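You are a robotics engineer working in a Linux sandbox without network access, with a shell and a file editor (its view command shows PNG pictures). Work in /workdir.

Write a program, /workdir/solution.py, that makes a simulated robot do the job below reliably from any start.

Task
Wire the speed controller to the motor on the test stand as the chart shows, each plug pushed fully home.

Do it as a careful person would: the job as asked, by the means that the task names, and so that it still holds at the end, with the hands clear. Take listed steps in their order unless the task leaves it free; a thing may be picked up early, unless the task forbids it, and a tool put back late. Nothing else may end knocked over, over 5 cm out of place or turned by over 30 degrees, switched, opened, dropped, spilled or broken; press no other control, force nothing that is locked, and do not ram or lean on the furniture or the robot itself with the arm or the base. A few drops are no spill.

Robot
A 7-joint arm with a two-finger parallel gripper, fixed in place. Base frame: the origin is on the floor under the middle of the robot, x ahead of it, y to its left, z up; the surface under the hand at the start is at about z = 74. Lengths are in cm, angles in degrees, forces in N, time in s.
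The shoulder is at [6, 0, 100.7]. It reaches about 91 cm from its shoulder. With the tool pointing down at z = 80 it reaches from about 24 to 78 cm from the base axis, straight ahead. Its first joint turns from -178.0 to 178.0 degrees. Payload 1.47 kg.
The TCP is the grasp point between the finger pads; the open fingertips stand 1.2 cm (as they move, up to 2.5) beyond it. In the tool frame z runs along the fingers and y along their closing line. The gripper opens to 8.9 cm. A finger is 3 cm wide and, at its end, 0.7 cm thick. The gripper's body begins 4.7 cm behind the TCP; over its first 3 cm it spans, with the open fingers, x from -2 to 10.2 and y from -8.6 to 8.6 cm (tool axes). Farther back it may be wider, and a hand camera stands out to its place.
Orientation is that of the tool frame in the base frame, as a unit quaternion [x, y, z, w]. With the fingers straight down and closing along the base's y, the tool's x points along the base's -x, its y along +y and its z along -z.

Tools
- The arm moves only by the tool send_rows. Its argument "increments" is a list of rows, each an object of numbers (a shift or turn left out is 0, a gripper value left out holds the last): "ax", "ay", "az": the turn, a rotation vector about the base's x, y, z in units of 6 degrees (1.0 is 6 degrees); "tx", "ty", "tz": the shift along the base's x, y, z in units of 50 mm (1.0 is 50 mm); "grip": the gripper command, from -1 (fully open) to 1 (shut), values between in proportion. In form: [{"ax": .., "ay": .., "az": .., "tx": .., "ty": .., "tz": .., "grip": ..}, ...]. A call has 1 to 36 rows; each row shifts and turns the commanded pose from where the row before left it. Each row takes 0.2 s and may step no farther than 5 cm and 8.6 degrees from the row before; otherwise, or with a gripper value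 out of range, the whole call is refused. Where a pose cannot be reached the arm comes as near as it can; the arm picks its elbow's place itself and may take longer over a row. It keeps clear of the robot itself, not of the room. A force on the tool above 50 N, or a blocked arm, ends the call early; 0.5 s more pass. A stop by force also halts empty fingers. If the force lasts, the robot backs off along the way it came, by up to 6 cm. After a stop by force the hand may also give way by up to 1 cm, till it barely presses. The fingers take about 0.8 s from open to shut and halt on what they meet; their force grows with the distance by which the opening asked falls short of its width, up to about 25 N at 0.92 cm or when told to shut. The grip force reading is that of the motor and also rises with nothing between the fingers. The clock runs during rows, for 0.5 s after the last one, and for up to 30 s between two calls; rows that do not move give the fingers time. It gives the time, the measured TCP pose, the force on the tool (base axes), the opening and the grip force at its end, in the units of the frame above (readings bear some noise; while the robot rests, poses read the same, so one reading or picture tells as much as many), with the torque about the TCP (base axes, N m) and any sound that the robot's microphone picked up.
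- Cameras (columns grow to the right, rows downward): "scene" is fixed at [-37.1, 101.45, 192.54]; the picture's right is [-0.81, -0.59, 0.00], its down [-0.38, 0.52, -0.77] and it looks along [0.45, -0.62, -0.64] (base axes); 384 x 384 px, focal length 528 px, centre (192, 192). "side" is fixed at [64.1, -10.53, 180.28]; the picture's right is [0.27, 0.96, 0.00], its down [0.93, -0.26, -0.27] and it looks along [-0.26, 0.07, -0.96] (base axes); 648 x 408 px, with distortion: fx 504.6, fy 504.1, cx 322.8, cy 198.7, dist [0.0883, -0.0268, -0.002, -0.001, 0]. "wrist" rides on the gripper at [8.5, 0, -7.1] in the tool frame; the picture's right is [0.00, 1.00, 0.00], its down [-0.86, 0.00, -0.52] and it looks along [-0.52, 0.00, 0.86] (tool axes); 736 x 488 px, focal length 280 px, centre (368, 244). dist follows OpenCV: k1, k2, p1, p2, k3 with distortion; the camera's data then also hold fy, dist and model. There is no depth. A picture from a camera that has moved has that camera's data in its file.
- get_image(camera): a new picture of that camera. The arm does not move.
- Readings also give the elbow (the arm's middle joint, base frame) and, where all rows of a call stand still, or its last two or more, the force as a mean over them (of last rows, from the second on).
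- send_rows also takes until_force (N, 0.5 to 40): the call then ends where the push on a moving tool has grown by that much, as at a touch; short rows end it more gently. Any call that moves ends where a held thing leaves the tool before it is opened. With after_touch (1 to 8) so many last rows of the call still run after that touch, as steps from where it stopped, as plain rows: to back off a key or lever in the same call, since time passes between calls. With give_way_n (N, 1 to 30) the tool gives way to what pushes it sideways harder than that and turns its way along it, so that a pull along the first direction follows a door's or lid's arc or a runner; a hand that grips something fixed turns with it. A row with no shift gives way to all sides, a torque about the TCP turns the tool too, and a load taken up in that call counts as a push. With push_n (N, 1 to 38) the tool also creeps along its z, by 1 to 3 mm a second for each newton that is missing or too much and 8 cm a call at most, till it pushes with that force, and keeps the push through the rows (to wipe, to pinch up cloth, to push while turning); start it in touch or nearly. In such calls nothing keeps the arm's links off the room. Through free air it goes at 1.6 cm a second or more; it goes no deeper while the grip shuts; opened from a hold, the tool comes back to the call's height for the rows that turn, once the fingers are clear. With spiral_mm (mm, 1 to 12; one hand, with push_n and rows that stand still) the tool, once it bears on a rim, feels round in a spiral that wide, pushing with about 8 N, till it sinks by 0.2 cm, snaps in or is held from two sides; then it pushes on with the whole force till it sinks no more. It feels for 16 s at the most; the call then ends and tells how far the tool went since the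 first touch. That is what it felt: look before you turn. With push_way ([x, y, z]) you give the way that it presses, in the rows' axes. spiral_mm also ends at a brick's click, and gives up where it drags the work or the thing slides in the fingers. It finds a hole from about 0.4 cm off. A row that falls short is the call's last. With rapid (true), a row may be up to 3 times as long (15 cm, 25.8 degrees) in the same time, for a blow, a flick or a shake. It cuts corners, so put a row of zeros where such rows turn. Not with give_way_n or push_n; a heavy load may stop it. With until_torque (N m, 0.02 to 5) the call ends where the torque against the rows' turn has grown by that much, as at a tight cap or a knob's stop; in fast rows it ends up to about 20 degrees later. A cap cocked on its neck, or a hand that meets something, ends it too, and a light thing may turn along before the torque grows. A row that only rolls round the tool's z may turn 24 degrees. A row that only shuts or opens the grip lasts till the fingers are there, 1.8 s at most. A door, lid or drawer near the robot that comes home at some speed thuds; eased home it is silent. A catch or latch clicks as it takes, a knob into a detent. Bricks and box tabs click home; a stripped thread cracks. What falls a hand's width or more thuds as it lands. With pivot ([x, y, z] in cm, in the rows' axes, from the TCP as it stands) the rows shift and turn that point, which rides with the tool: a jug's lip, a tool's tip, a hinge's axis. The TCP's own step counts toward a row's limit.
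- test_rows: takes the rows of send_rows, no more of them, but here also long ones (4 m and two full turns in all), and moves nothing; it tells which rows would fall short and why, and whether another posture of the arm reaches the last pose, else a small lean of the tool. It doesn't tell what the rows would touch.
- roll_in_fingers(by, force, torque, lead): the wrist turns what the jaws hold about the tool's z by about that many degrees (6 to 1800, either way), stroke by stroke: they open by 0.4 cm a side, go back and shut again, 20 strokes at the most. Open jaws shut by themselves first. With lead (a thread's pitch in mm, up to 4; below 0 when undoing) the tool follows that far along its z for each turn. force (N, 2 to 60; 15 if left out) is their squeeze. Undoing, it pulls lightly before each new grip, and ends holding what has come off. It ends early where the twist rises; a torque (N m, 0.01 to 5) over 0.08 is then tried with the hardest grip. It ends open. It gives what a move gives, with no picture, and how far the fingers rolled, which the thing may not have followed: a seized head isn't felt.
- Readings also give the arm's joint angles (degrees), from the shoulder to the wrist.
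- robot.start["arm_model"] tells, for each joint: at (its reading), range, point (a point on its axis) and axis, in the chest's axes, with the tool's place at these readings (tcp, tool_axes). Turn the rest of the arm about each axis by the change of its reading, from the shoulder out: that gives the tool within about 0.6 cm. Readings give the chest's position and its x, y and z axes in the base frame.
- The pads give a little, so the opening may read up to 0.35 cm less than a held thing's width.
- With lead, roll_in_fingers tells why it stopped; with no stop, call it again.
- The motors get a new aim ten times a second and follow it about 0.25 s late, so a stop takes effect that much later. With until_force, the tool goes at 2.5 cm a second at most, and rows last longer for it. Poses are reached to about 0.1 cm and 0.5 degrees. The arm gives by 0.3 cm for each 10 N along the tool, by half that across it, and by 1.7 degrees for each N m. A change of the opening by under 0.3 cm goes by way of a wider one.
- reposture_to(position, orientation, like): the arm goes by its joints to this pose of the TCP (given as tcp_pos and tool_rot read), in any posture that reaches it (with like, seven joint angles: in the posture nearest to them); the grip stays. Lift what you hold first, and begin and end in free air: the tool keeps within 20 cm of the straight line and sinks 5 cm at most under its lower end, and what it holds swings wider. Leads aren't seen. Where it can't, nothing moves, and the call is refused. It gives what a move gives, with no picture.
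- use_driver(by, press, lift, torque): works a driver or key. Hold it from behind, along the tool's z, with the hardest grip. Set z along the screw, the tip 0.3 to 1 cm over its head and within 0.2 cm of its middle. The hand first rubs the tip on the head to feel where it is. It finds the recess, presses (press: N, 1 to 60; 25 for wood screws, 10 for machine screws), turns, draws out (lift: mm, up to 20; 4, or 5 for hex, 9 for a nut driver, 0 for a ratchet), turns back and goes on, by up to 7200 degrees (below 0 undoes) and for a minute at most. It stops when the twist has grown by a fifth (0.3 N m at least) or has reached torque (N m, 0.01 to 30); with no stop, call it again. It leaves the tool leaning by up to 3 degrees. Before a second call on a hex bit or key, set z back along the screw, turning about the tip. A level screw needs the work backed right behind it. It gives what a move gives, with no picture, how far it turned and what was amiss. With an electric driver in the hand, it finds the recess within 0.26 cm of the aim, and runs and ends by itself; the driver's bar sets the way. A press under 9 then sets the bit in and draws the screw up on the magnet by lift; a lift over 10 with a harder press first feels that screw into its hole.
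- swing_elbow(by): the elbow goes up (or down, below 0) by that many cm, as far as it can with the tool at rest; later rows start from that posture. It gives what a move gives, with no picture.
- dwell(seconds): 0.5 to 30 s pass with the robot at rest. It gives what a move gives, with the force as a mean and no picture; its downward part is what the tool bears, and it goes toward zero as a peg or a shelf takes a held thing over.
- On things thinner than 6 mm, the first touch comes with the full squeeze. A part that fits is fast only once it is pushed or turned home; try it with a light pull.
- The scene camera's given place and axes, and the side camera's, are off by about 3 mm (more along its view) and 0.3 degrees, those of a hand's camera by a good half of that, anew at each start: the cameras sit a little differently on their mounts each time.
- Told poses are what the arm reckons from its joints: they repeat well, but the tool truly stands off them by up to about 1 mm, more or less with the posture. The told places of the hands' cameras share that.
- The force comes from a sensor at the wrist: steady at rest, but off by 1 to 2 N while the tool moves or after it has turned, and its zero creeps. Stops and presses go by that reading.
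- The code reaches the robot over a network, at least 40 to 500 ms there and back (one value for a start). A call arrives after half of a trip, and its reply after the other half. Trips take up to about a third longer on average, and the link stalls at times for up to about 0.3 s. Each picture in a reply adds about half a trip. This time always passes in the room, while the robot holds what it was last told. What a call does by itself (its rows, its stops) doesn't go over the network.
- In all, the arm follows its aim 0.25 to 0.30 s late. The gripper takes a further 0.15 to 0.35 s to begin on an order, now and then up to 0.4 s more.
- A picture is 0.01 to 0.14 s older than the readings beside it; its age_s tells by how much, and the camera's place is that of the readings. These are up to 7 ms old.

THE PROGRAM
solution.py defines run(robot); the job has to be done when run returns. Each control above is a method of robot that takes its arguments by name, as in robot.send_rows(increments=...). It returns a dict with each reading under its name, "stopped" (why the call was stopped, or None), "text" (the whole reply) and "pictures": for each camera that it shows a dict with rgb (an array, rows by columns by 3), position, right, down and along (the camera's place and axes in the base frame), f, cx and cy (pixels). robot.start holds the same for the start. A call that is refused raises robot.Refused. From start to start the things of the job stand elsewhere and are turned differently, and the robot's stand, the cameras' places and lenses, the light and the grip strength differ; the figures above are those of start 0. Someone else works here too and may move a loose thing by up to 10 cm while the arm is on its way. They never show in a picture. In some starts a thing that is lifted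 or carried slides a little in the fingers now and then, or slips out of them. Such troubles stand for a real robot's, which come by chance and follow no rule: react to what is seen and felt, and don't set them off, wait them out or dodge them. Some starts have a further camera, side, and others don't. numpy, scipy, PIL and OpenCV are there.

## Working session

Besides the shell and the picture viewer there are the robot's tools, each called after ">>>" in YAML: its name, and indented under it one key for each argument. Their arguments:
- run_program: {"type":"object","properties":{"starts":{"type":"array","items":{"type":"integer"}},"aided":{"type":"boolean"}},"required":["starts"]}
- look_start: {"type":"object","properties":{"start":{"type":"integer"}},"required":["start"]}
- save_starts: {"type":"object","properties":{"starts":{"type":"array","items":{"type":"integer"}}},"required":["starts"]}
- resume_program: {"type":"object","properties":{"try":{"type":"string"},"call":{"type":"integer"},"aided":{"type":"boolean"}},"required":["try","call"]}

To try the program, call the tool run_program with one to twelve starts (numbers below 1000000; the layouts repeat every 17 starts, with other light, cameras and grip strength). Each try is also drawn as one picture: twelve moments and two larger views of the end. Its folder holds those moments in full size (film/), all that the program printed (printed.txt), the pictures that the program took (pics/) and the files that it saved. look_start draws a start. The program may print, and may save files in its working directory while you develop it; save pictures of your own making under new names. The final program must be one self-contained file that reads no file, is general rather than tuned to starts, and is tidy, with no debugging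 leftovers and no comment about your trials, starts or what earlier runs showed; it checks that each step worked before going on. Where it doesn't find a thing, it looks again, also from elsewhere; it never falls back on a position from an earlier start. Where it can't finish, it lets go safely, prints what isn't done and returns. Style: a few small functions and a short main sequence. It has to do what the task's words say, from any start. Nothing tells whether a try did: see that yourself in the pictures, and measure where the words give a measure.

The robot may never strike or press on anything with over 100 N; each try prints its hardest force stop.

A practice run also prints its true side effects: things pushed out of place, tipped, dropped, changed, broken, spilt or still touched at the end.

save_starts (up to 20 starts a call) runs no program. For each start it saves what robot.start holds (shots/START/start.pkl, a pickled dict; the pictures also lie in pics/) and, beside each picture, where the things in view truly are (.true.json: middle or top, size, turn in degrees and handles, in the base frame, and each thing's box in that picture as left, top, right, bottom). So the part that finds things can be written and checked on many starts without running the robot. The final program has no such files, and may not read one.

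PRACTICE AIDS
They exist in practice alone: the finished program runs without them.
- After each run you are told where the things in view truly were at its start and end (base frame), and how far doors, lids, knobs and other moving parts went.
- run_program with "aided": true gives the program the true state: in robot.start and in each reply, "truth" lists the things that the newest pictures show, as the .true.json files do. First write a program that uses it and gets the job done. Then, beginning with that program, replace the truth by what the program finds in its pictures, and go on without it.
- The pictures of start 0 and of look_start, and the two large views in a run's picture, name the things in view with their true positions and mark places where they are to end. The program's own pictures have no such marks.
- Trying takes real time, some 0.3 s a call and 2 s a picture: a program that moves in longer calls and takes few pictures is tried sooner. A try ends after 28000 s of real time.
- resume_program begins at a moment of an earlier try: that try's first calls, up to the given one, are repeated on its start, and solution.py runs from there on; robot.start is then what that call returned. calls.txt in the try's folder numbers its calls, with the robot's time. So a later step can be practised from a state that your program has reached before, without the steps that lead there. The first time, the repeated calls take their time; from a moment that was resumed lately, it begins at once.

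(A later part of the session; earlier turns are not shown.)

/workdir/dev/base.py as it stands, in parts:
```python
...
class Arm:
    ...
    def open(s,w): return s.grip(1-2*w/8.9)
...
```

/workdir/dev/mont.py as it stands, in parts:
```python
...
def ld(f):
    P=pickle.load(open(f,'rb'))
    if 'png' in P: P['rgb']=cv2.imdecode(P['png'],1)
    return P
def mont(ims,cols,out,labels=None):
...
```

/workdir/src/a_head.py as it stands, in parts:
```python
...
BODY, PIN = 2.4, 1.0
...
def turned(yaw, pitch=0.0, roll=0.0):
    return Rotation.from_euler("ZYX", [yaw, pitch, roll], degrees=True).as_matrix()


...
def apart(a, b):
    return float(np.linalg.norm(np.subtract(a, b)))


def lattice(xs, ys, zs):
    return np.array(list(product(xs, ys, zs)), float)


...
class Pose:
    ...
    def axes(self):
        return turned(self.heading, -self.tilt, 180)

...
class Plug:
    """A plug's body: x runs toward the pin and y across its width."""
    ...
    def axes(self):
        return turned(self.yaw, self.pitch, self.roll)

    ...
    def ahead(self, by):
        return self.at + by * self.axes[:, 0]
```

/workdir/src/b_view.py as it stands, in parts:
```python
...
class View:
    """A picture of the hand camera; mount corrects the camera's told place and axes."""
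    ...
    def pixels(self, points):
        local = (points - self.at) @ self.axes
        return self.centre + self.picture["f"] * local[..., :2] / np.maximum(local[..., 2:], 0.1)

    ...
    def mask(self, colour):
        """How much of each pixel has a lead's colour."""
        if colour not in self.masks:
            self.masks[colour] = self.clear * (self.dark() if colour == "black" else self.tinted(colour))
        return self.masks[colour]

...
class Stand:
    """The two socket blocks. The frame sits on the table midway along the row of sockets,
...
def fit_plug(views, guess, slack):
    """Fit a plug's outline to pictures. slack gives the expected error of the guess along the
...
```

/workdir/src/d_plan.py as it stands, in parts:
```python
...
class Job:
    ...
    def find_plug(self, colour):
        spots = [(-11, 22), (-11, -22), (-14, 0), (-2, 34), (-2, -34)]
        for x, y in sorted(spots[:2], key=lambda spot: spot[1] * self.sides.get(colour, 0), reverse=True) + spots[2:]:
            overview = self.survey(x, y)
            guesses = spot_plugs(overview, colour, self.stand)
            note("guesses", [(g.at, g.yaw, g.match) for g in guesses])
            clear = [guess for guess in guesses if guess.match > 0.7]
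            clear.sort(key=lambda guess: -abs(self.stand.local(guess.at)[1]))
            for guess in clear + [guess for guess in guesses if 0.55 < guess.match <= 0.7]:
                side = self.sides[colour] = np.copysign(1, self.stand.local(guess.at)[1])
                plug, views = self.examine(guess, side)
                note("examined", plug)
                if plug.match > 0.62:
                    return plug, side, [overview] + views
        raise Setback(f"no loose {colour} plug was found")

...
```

View /workdir/v/m.png

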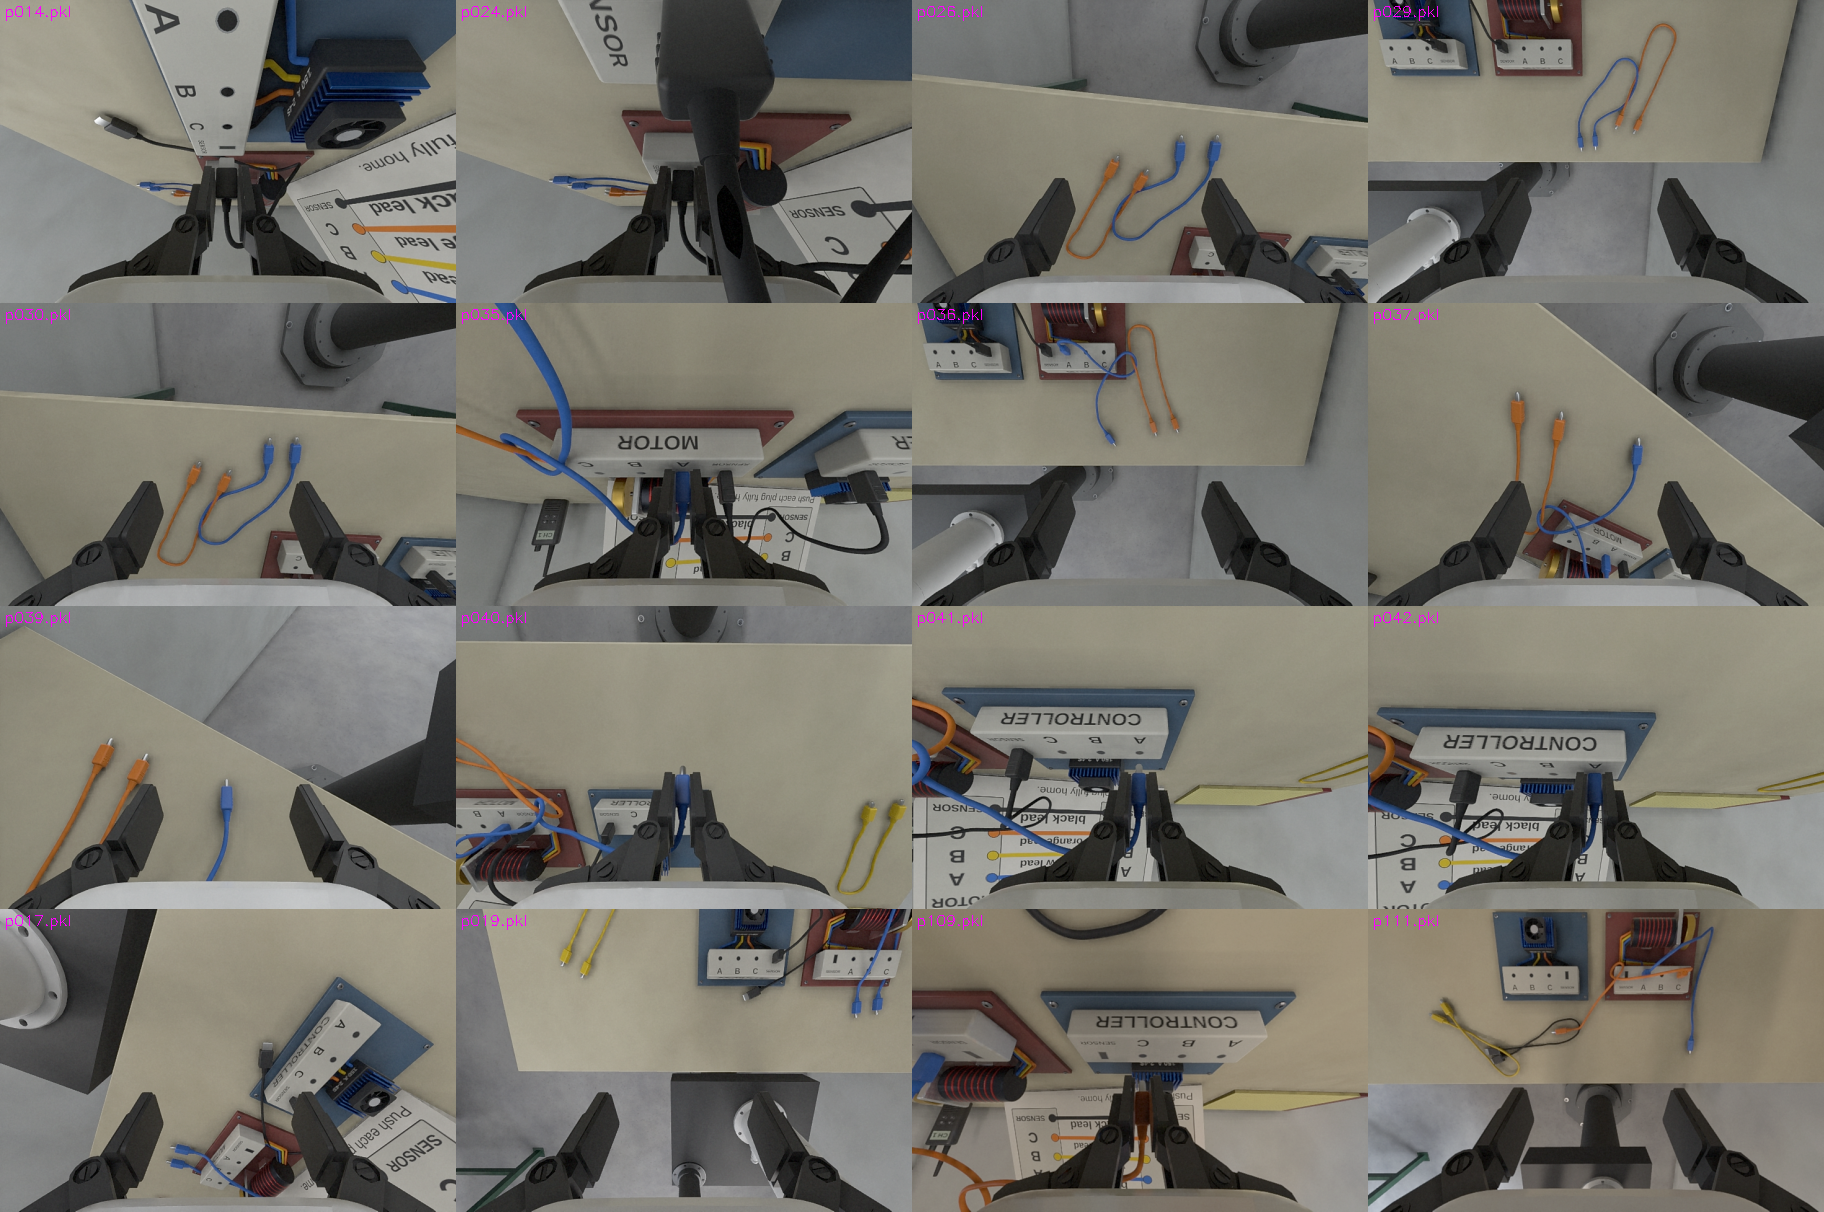

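```bash
cd /workdir && cat > dev/off.py <<'E'
import sys,time,pickle,glob,re; sys.path.insert(0,'/workdir/dev')
from mont import mont,ld
exec(''.join(open(f).read() for f in sorted(glob.glob('/workdir/src/*.py'))))
np.set_printoptions(precision=2,suppress=True,linewidth=200,legacy='1.25')
def note(*a): pass
def setup(run):
    l=next(l for l in open(f'/workdir/runs/{run}/log.txt') if "'motor'" in l).split('] ',1)[1].split('{')[0]
    v=np.array([float(x) for x in re.findall(r'-?\d+\.?\d*',l)])
    return Stand(v[:6],v[6]),v[7:13]
def V(run,k,m=None):
    P=ld(f'/workdir/runs/{run}/p{k:03d}.pkl'); return View(P,P['tcp'],P['R'],P['width'],setup(run)[1] if m is None else m)
def entries(run,key):
    for l in open(f'/workdir/runs/{run}/log.txt'):
        m=re.match(r"\[c(\d+) p(\d+) t\d+\] "+key+r" Plug\(colour='(\w+)'(.*)",l)
        if m:
            v=[float(x) for x in re.findall(r'-?\d+\.?\d*(?:e-?\d+)?',m[4])]
            yield int(m[2]),Plug(m[3],np.array(v[:3]),*v[3:7])
def truth_near(v,at):
    T=[x for x in v.picture['truth'] if 'plug' in x['name']]
    return min(T,key=lambda x:apart(x['centre'],at)) if T else None
def crop(v,p,r=3.2,S=180,mask=False):
    c=v.pixels(p.at); R=r*v.picture['f']/((p.at-v.at)@v.axes[:,2]); k=S/2/R
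    M=np.array([[k,0,S/2-k*c[0]],[0,k,S/2-k*c[1]]])
    src=np.dstack([v.mask(p.colour)*200]*3).astype('u1') if mask else (255*(v.picture['rgb']/255)**.6).astype('u1')
    im=cv2.warpAffine(src,M,(S,S),flags=cv2.INTER_CUBIC)
    y,z=np.array(p.section)/2
    for C in (lattice((-BODY/2,BODY/2),(-y,y),(-z,z)),lattice((BODY/2,BODY/2+PIN),(.3-y,y-.3),(0,0))):
        q=(v.pixels(p.at+C@p.axes.T)-c)*k+S/2
        for i in range(8):
            for b in (1,2,4):
                if not i&b: cv2.line(im,tuple((q[i]*8).astype(int)),tuple((q[i|b]*8).astype(int)),(0,255,0),1,cv2.LINE_AA,3)
    return im
E
cat > /tmp/d.py <<'E'
exec(open('dev/off.py').read())
ims=[];lab=[];seen=[]
for run in ('005_start0','005_start1','005_start3','005_start5'):
    for k,p in entries(run,'examined'):
        if p.match<.6 or any(r==run and apart(a,p.at)<.7 for r,a in seen): continue
        seen.append((run,p.at))
        vs=[V(run,k-1),V(run,k)]; t=truth_near(vs[1],p.at)
        q=max((fit_plug(vs,replace(p,roll=r),(1,1,1,20,20,30)) for r in (0,30,-30)),key=lambda q:q.match)
        print(run[4:],k,p.colour,'%.2f %.2f'%(p.match,q.match),(q.ahead(.5)-t['centre'])@turned(q.yaw),'pitch %.0f/%.0f true %d roll %.0f z %.1f'%(p.pitch,q.pitch,90-t['tilt'],q.roll,t['centre'][2]))
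        if len(ims)<48 and (p.colour=='black' or t['centre'][2]>74.6): ims+=[crop(v,q,S=220) for v in vs]; lab+=[f'{run[9:]} {k}','']
mont(ims,8,'v/m.png',lab)
E
python3 /tmp/d.py; sed -n 76,81p runs/005_start5/moves.txt | cut -c1-200
```

```text
start0 9 black 0.85 0.87 [-0.04  0.1  -0.1 ] pitch -0/-1 true 0 roll -13 z 74.5
start0 16 black 0.80 0.82 [-0.   -0.05 -0.09] pitch 9/10 true 10 roll -17 z 74.9
start0 24 black 0.73 0.72 [-0.12 -0.1  -0.26] pitch -6/2 true 0 roll 38 z 74.7
start0 31 blue 0.87 0.89 [-0.02  0.07  0.08] pitch 1/1 true 0 roll -2 z 74.5
start0 38 blue 0.83 0.90 [ 0.03  0.08 -0.04] pitch 2/2 true 1 roll -12 z 74.7
start0 43 blue 0.88 0.91 [ 0.04 -0.   -0.05] pitch 2/0 true 1 roll -33 z 74.8
start0 49 yellow 0.83 0.83 [0.01 0.03 0.06] pitch 0/-1 true 0 roll -1 z 74.5
start0 56 yellow 0.84 0.89 [-0.1   0.03 -0.21] pitch 3/3 true 1 roll 11 z 74.8
start0 61 yellow 0.88 0.89 [-0.01  0.02 -0.05] pitch 1/1 true 1 roll 1 z 74.8
start0 67 orange 0.78 0.81 [0.03 0.04 0.07] pitch 0/-1 true 0 roll -6 z 74.5
start1 9 black 0.88 0.89 [-0.05 -0.04 -0.12] pitch 0/0 true 0 roll 0 z 74.5
start1 11 black 0.86 0.86 [-0.08  0.02 -0.17] pitch 1/2 true 0 roll 8 z 74.5
start1 18 black 0.68 0.69 [-0.07 -0.17 -0.3 ] pitch 3/5 true 4 roll -4 z 74.6
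start1 27 yellow 0.87 0.88 [-0.11 -0.1  -0.01] pitch 1/0 true 0 roll -0 z 74.5
start1 29 yellow 0.87 0.88 [-0.14 -0.05 -0.12] pitch 3/3 true 3 roll 0 z 74.6
start1 36 yellow 0.86 0.89 [-0.09 -0.04 -0.06] pitch 2/2 true 2 roll 7 z 74.6
start1 41 yellow 0.86 0.91 [-0.06 -0.01 -0.09] pitch 2/0 true 1 roll 20 z 74.7
start1 46 yellow 0.84 0.86 [-0.06 -0.07 -0.05] pitch 0/-0 true 0 roll 2 z 74.5
start3 9 black 0.87 0.88 [-0.   -0.01 -0.17] pitch 0/-0 true 0 roll -6 z 74.5
start3 11 black 0.86 0.87 [ 0.   -0.06 -0.19] pitch 0/-0 true 0 roll -3 z 74.5
start3 18 black 0.82 0.83 [-0.06 -0.04 -0.27] pitch 1/1 true 0 roll -16 z 74.5
start3 20 black 0.77 0.78 [-0.04 -0.08 -0.25] pitch -1/-0 true 0 roll -7 z 74.5
start3 27 blue 0.84 0.85 [0.07 0.01 0.01] pitch -0/-0 true 0 roll -2 z 74.5
start3 31 blue 0.84 0.84 [ 0.01  0.06 -0.01] pitch 0/-0 true 0 roll -3 z 74.5
start3 38 blue 0.83 0.85 [ 0.01  0.   -0.11] pitch 8/11 true 11 roll -4 z 74.7
start3 45 yellow 0.89 0.89 [-0.09  0.09 -0.05] pitch -0/-0 true 0 roll 0 z 74.5
start3 62 orange 0.82 0.84 [-0.03 -0.02 -0.07] pitch 1/1 true 0 roll -4 z 74.5
start5 9 black 0.88 0.89 [ 0.02  0.04 -0.08] pitch 1/1 true 0 roll 0 z 74.5
start5 14 black 0.75 0.80 [-0.04 -0.14 -0.23] pitch 3/1 true 0 roll -3 z 74.5
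start5 19 black 0.62 0.59 [-0.4  -0.82 -0.61] pitch 7/13 true 0 roll -3 z 75.5
start5 47 blue 0.77 0.78 [-0.06  0.02  0.1 ] pitch -2/-2 true 0 roll -2 z 74.5
start5 52 blue 0.73 0.77 [0.03 0.01 0.08] pitch -1/-2 true 1 roll -13 z 74.6
start5 57 blue 0.79 0.82 [ 0.06 -0.04  0.01] pitch -1/1 true 0 roll -7 z 74.5
start5 64 blue 0.76 0.77 [-0.    0.05  0.08] pitch 4/6 true 7 roll -10 z 74.6
start5 69 yellow 0.86 0.87 [-0.01 -0.02  0.09] pitch 1/-0 true 0 roll -1 z 74.5
start5 71 yellow 0.66 0.69 [-0.03 -0.08 -0.  ] pitch 11/6 true 2 roll 77 z 74.6
start5 73 yellow 0.82 0.82 [ 0.05 -0.06  0.04] pitch 8/9 true 9 roll 2 z 74.7
start5 78 yellow 0.82 0.84 [-0.04 -0.13  0.07] pitch 2/1 true 0 roll -1 z 74.5
start5 80 yellow 0.76 0.73 [-0.05 -0.15 -0.04] pitch 2/1 true 0 roll -28 z 74.6
start5 89 orange 0.90 0.90 [0.   0.04 0.14] pitch 1/2 true 0 roll -4 z 74.5
start5 94 orange 0.90 0.91 [-0.01  0.03  0.06] pitch 3/4 true 3 roll -1 z 74.6
start5 101 orange 0.91 0.92 [-0.02 -0.03  0.12] pitch -0/-0 true 0 roll -3 z 74.5
start5 106 orange 0.87 0.88 [0.05 0.03 0.08] pitch 10/13 true 14 roll -1 z 74.7
c76 send_rows 3 {} t128.3 [45.79, 31.18, 86.68] F[0.7, 0.6, -0.9] w3.08 q[38, 14, 0, 118, 0, 49, -103]  
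c77 send_rows 3 {} t129.7 [45.77, 31.14, 78.62] F[0.8, 0.3, -1.2] w3.08 q[37, 22, 1, 120, -1, 37, -103]  
c78 dwell 0 {'seconds': 0.5} t130.9 [45.8, 31.15, 78.58] F[0.8, 0.7, -1.1] w3.08 q[37, 22, 1, 120, -1, 37, -103]  
c79 send_rows 1 {} t131.9 [45.8, 31.16, 78.67] F[0.8, 0.3, -1.0] w3.08 q[37, 22, 1, 120, 0, 38, -104]  
c80 send_rows 17 {'until_force': 3} t134.8 [45.8, 31.16, 77.6] F[0.1, 0.0, 0.0] w3.08 q[37, 24, 1, 120, 0, 36, -104]  stopped in row 11: the force on the tool changed by as much as was asked; the comm
c81 send_rows 3 {} t136.5 [45.8, 31.16, 77.62] F[-0.3, 0.0, 1.3] w0.0 q[37, 24, 1, 120, 0, 36, -104]  stopped in row 3: the force on the tool passed its limit at 50 N (the readings are from after the 
```

View /workdir/v/m.png

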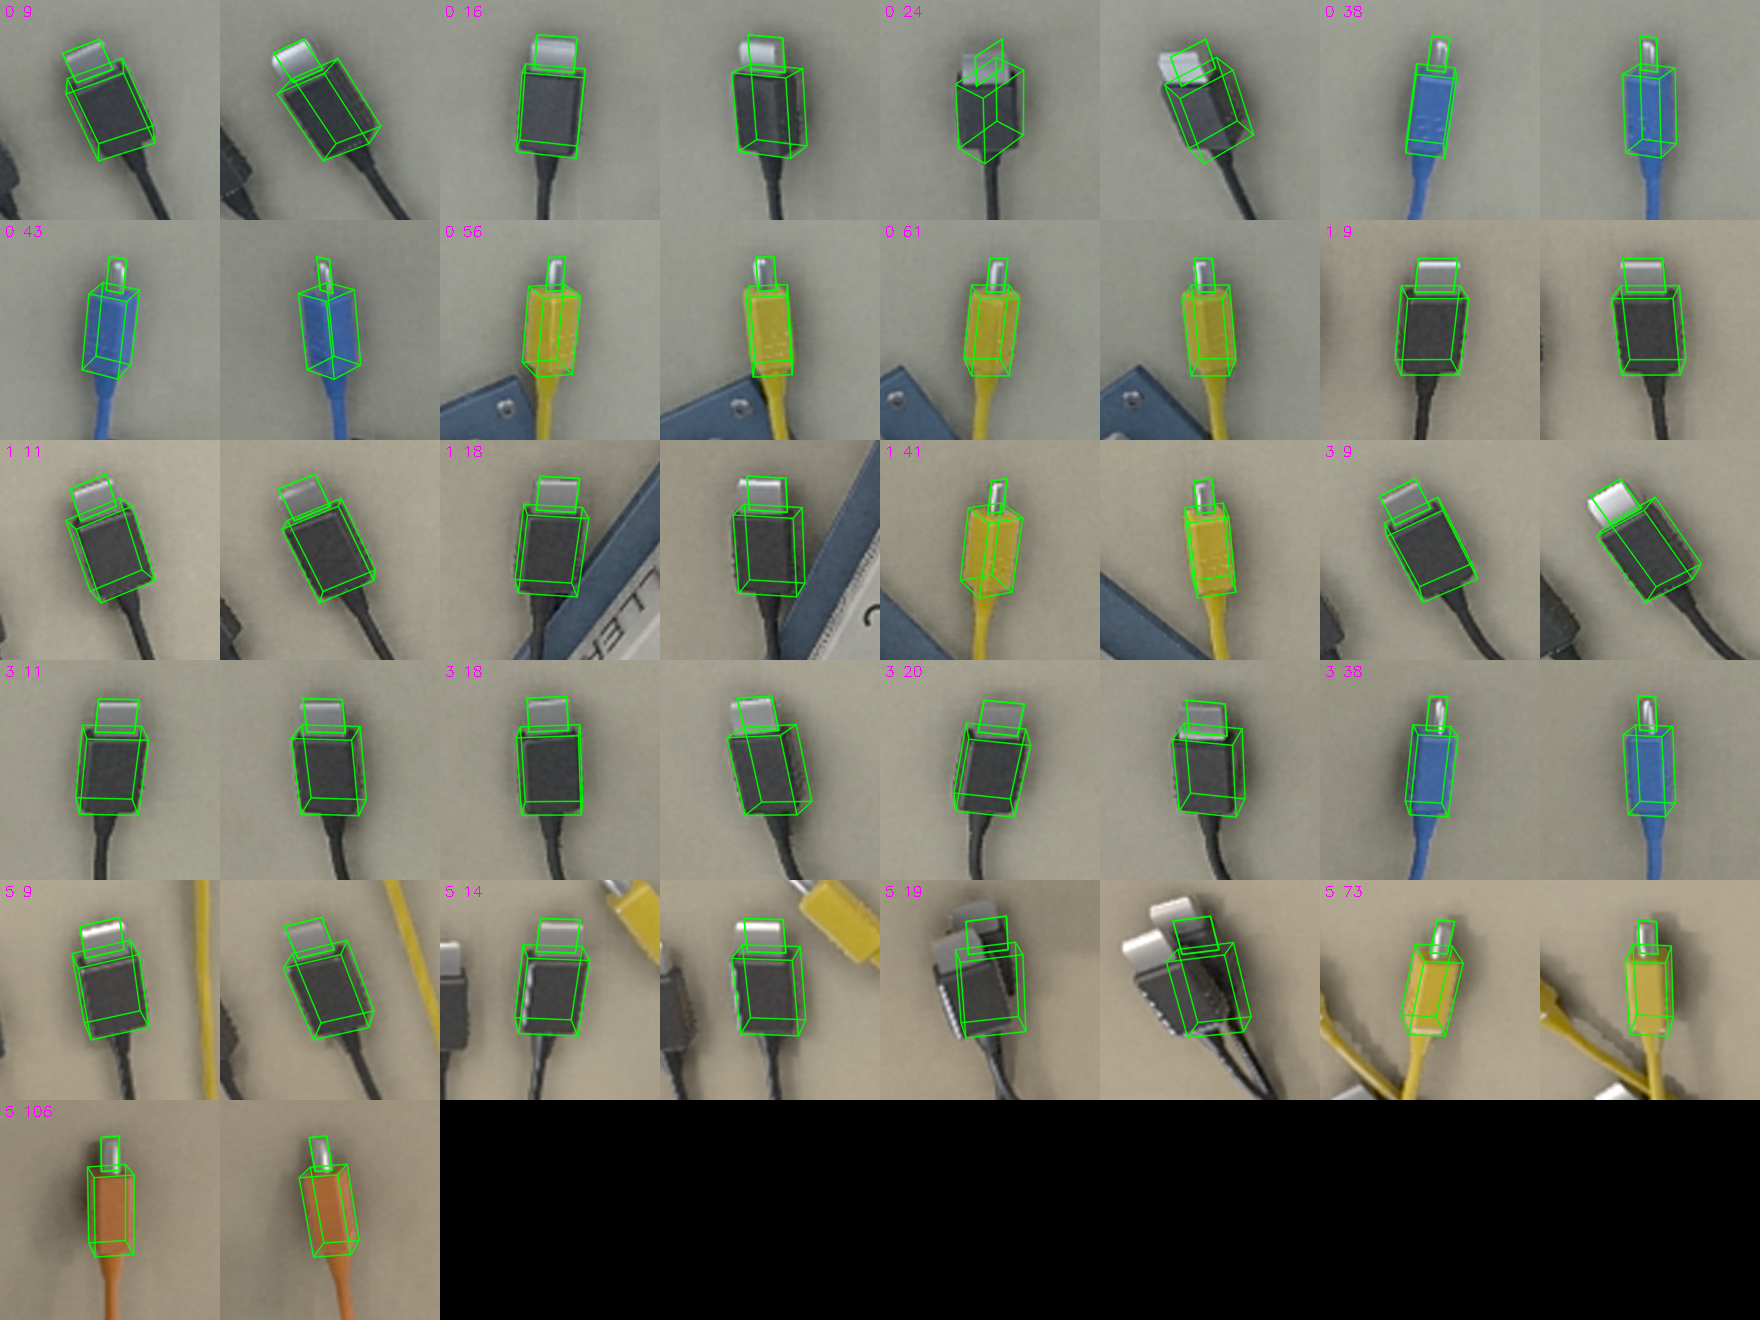

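```bash
cd /workdir && cat > /tmp/e.py <<'E'
exec(open('dev/off.py').read())
for run in ('005_start0','005_start1','005_start3','005_start5'):
    for l in open(f'runs/{run}/log.txt'):
        m=re.match(r"\[c(\d+) p(\d+) t\d+\] in hand(.*)",l)
        if m:
            o=[]
            for k in (0,1,2):
                v=V(run,int(m[2])+k);P=v.picture;t=truth_near(v,P['tcp']); o.append(((np.array(t['centre'])-P['tcp'])@P['R']@turned(0,-55),t['tilt']))
            print(run[4:],m[2],m[3],str(o).replace('array',''))
E
python3 /tmp/e.py; grep test runs/005_start1/moves.txt | sed -n 4,12p | cut -c1-260; sed -n 168,171p runs/005_start3/moves.txt | cut -c1-200;  sed -n 672,676p runs/005_start5/moves.txt | cut -c1-200; python3 -c "
import pickle,numpy as np
M=pickle.load(open('/workdir/shots/0/start.pkl','rb'))['arm_model'];print(M['range'],np.round(M['point'],1).tolist(),M['tcp'])"; python3 -c "import mujoco"; grep -B1 REFUS runs/005_start3/moves.txt | cut -c1-150 | head -20
```

```text
start0 11  [0.63 0.   4.62] [ 0.72 -0.    4.74] 0.77 [(([ 2.67, -0.01,  2.21]), 45), (([ 2.58, -0.09,  2.16]), 1), (([ 2.58, -0.03,  2.15]), 1)]
start0 26  [0.73 0.   4.7 ] [ 0.81 -0.05  4.81] 0.80 [(([2.8 , 0.04, 2.19]), 45), (([2.8 , 0.02, 2.16]), 1), (([ 2.6 , -0.04,  2.27]), 7)]
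start0 33  [0.69 0.   4.65] [ 0.7  -0.02  4.67] 0.91 [(([2.58, 0.04, 2.14]), 45), (([ 2.62, -0.03,  2.18]), 1), (([2.53, 0.06, 2.12]), 2)]
start0 51  [0.69 0.   4.56] [ 0.72 -0.    4.61] 0.72 [(([ 2.66, -0.04,  2.12]), 45), (([2.57, 0.02, 2.16]), 0), (([ 2.49, -0.06,  2.11]), 4)]
start1 13  [0.62 0.   4.68] [0.75 0.05 4.87] 0.91 [(([ 2.7 , -0.1 ,  2.14]), 45), (([ 2.66, -0.07,  2.13]), 2), (([2.54, 0.04, 2.12]), 2)]
start1 31  [0.67 0.   4.63] [0.68 0.03 4.65] 0.79 [(([2.56, 0.07, 2.06]), 45), (([ 2.49, -0.04,  2.14]), 0), (([ 2.52, -0.01,  2.11]), 1)]
start3 13  [0.55 0.   4.69] [ 0.65 -0.02  4.83] 0.93 [(([ 2.57, -0.06,  2.24]), 46), (([ 2.61, -0.05,  2.11]), 1), (([ 2.54, -0.01,  2.17]), 3)]
start3 22  [0.57 0.   4.65] [ 0.58 -0.02  4.67] 0.93 [(([2.4 , 0.01, 2.21]), 46), (([2.4 , 0.  , 2.18]), 1), (([ 2.38, -0.  ,  2.08]), 2)]
start3 33  [0.59 0.   4.65] [ 0.61 -0.01  4.67] 0.77 [(([2.54, 0.03, 2.2 ]), 45), (([2.49, 0.08, 2.08]), 1), (([ 2.54, -0.  ,  2.14]), 1)]
start3 40  [0.53 0.   4.62] [0.57 0.01 4.69] 0.66 [(([2.43, 0.02, 2.  ]), 38), (([2.51, 0.01, 1.94]), 7), (([2.43, 0.04, 1.91]), 7)]
start5 59  [0.6 0.  4.7] [ 0.68 -0.01  4.8 ] 0.65 [(([ 2.72, -0.05,  2.25]), 45), (([2.76, 0.01, 2.15]), 1), (([ 2.82, -0.06,  2.12]), 2)]
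start5 96  [0.53 0.   4.68] [ 0.54 -0.02  4.7 ] 0.90 [(([ 2.51, -0.06,  2.26]), 42), (([ 2.53, -0.02,  2.06]), 3), (([2.56, 0.02, 2.12]), 6)]
start5 108  [0.52 0.   4.69] [-0.08 -0.    3.82] 0.97 [(([ 1.4 , -0.06,  2.17]), 42), (([ 1.55, -0.09,  2.14]), 2), (([1.63, 0.01, 2.14]), 5)]
c98 test 'every row is in reach'
c99 test 'every row is in reach'
c100 test 'every row is in reach'
c101 test 'every row is in reach'
c102 test 'every row is in reach'
c103 test 'every row is in reach'
c104 test 'every row is in reach'
c105 test 'every row is in reach'
c106 test 'every row is in reach'
c168 send_rows 1 {} t290.1 [30.65, -41.22, 76.78] F[0.1, 0.2, 0.2] w2.48 q[-34, 48, -10, 90, -31, 84, 146]  
c169 send_rows 3 {} t292.1 [30.65, -41.23, 76.78] F[0.2, 0.0, -0.2] w1.09 q[-34, 48, -10, 90, -31, 84, 146]  
c170 send_rows 6 {} t294.6 [30.62, -41.19, 86.85] F[0.1, -0.1, -0.2] w0.0 q[-31, 37, -12, 91, -32, 92, 141]  stopped in row 6: the held thing left the tool; the commanded pose is now the measured one
c171 send_rows 4 {} t296.2 [30.67, -41.17, 92.96] F[0.1, 0.0, 0.3] w0.0 q[-30, 33, -13, 89, -32, 98, 137]  
c672 send_rows 1 {} t1113.8 [58.23, -31.56, 76.88] F[-0.2, 0.2, 0.4] w2.48 q[-6, 61, -12, 69, -40, 79, 130]  
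c673 send_rows 3 {} t1115.6 [58.14, -31.5, 76.91] F[-0.2, 0.2, 0.2] w1.12 q[-6, 61, -12, 70, -40, 79, 130]  
c674 send_rows 6 {} t1117.6 [58.2, -31.53, 86.92] F[-0.3, 0.2, -0.3] w1.12 q[-5, 51, -14, 71, -40, 85, 124]  
c675 send_rows 22 {} t1122.7 [50.45, 10.23, 87.64] F[0.8, 1.0, -0.3] w1.08 q[70, 22, -63, 117, 23, 65, 175]  
c676 dwell 0 {'seconds': 0.5} t1123.9 [50.46, 10.26, 87.63] F[0.6, 1.1, -0.3] w1.08 q[70, 22, -63, 117, 23, 65, 175]  
[[-175.0, 175.0], [-116.0, 118.0], [-175.0, 175.0], [-3.0, 181.0], [-175.0, 175.0], [-95.0, 178.0], [-175.0, 175.0]] [[6.0, 0.0, 0.0], [6.0, 0.0, 0.0], [4.1, -20.4, 20.9], [7.9, -18.0, 23.6], [33.0, 4.2, 34.0], [33.0, 4.2, 34.0], [38.1, 9.8, 24.3]] [38.08, 9.84, 9.32]
c302 send_rows 3 {} t526.0 [29.21, -40.55, 102.71] F[-0.4, -0.2, 1.4] w8.88 q[-50, -8, -16, 119, 16, 62, -73]  
c302 reposture_to REFUSED it found no way there; nothing moved
--
c320 send_rows 3 {} t556.4 [29.15, -40.52, 102.69] F[-0.2, -0.2, 1.9] w8.88 q[-50, -8, -17, 119, 16, 63, -73]  
c320 reposture_to REFUSED it found no way there; nothing moved
--
c338 send_rows 3 {} t586.8 [29.16, -40.53, 102.68] F[-0.1, -0.2, 1.4] w8.88 q[-49, -8, -17, 119, 16, 63, -73]  
c338 reposture_to REFUSED it found no way there; nothing moved
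--
c407 send_rows 5 {} t692.6 [26.09, -35.84, 102.71] F[-0.2, -0.2, -0.1] w8.88 q[-42, -14, -18, 121, -4, 72, 50]  
c407 reposture_to REFUSED it found no way there; nothing moved
--
c449 send_rows 5 {} t756.0 [34.65, -20.25, 102.71] F[-0.1, 0.1, 0.3] w8.88 q[-30, -25, -4, 131, -2, 74, 95]  
c449 reposture_to REFUSED it found no way there; nothing moved
--
c483 send_rows 5 {} t807.3 [25.94, -35.51, 102.72] F[0.0, 0.5, -0.2] w8.88 q[-47, -14, -12, 121, -3, 72, 51]  
c483 reposture_to REFUSED it found no way there; nothing moved
```

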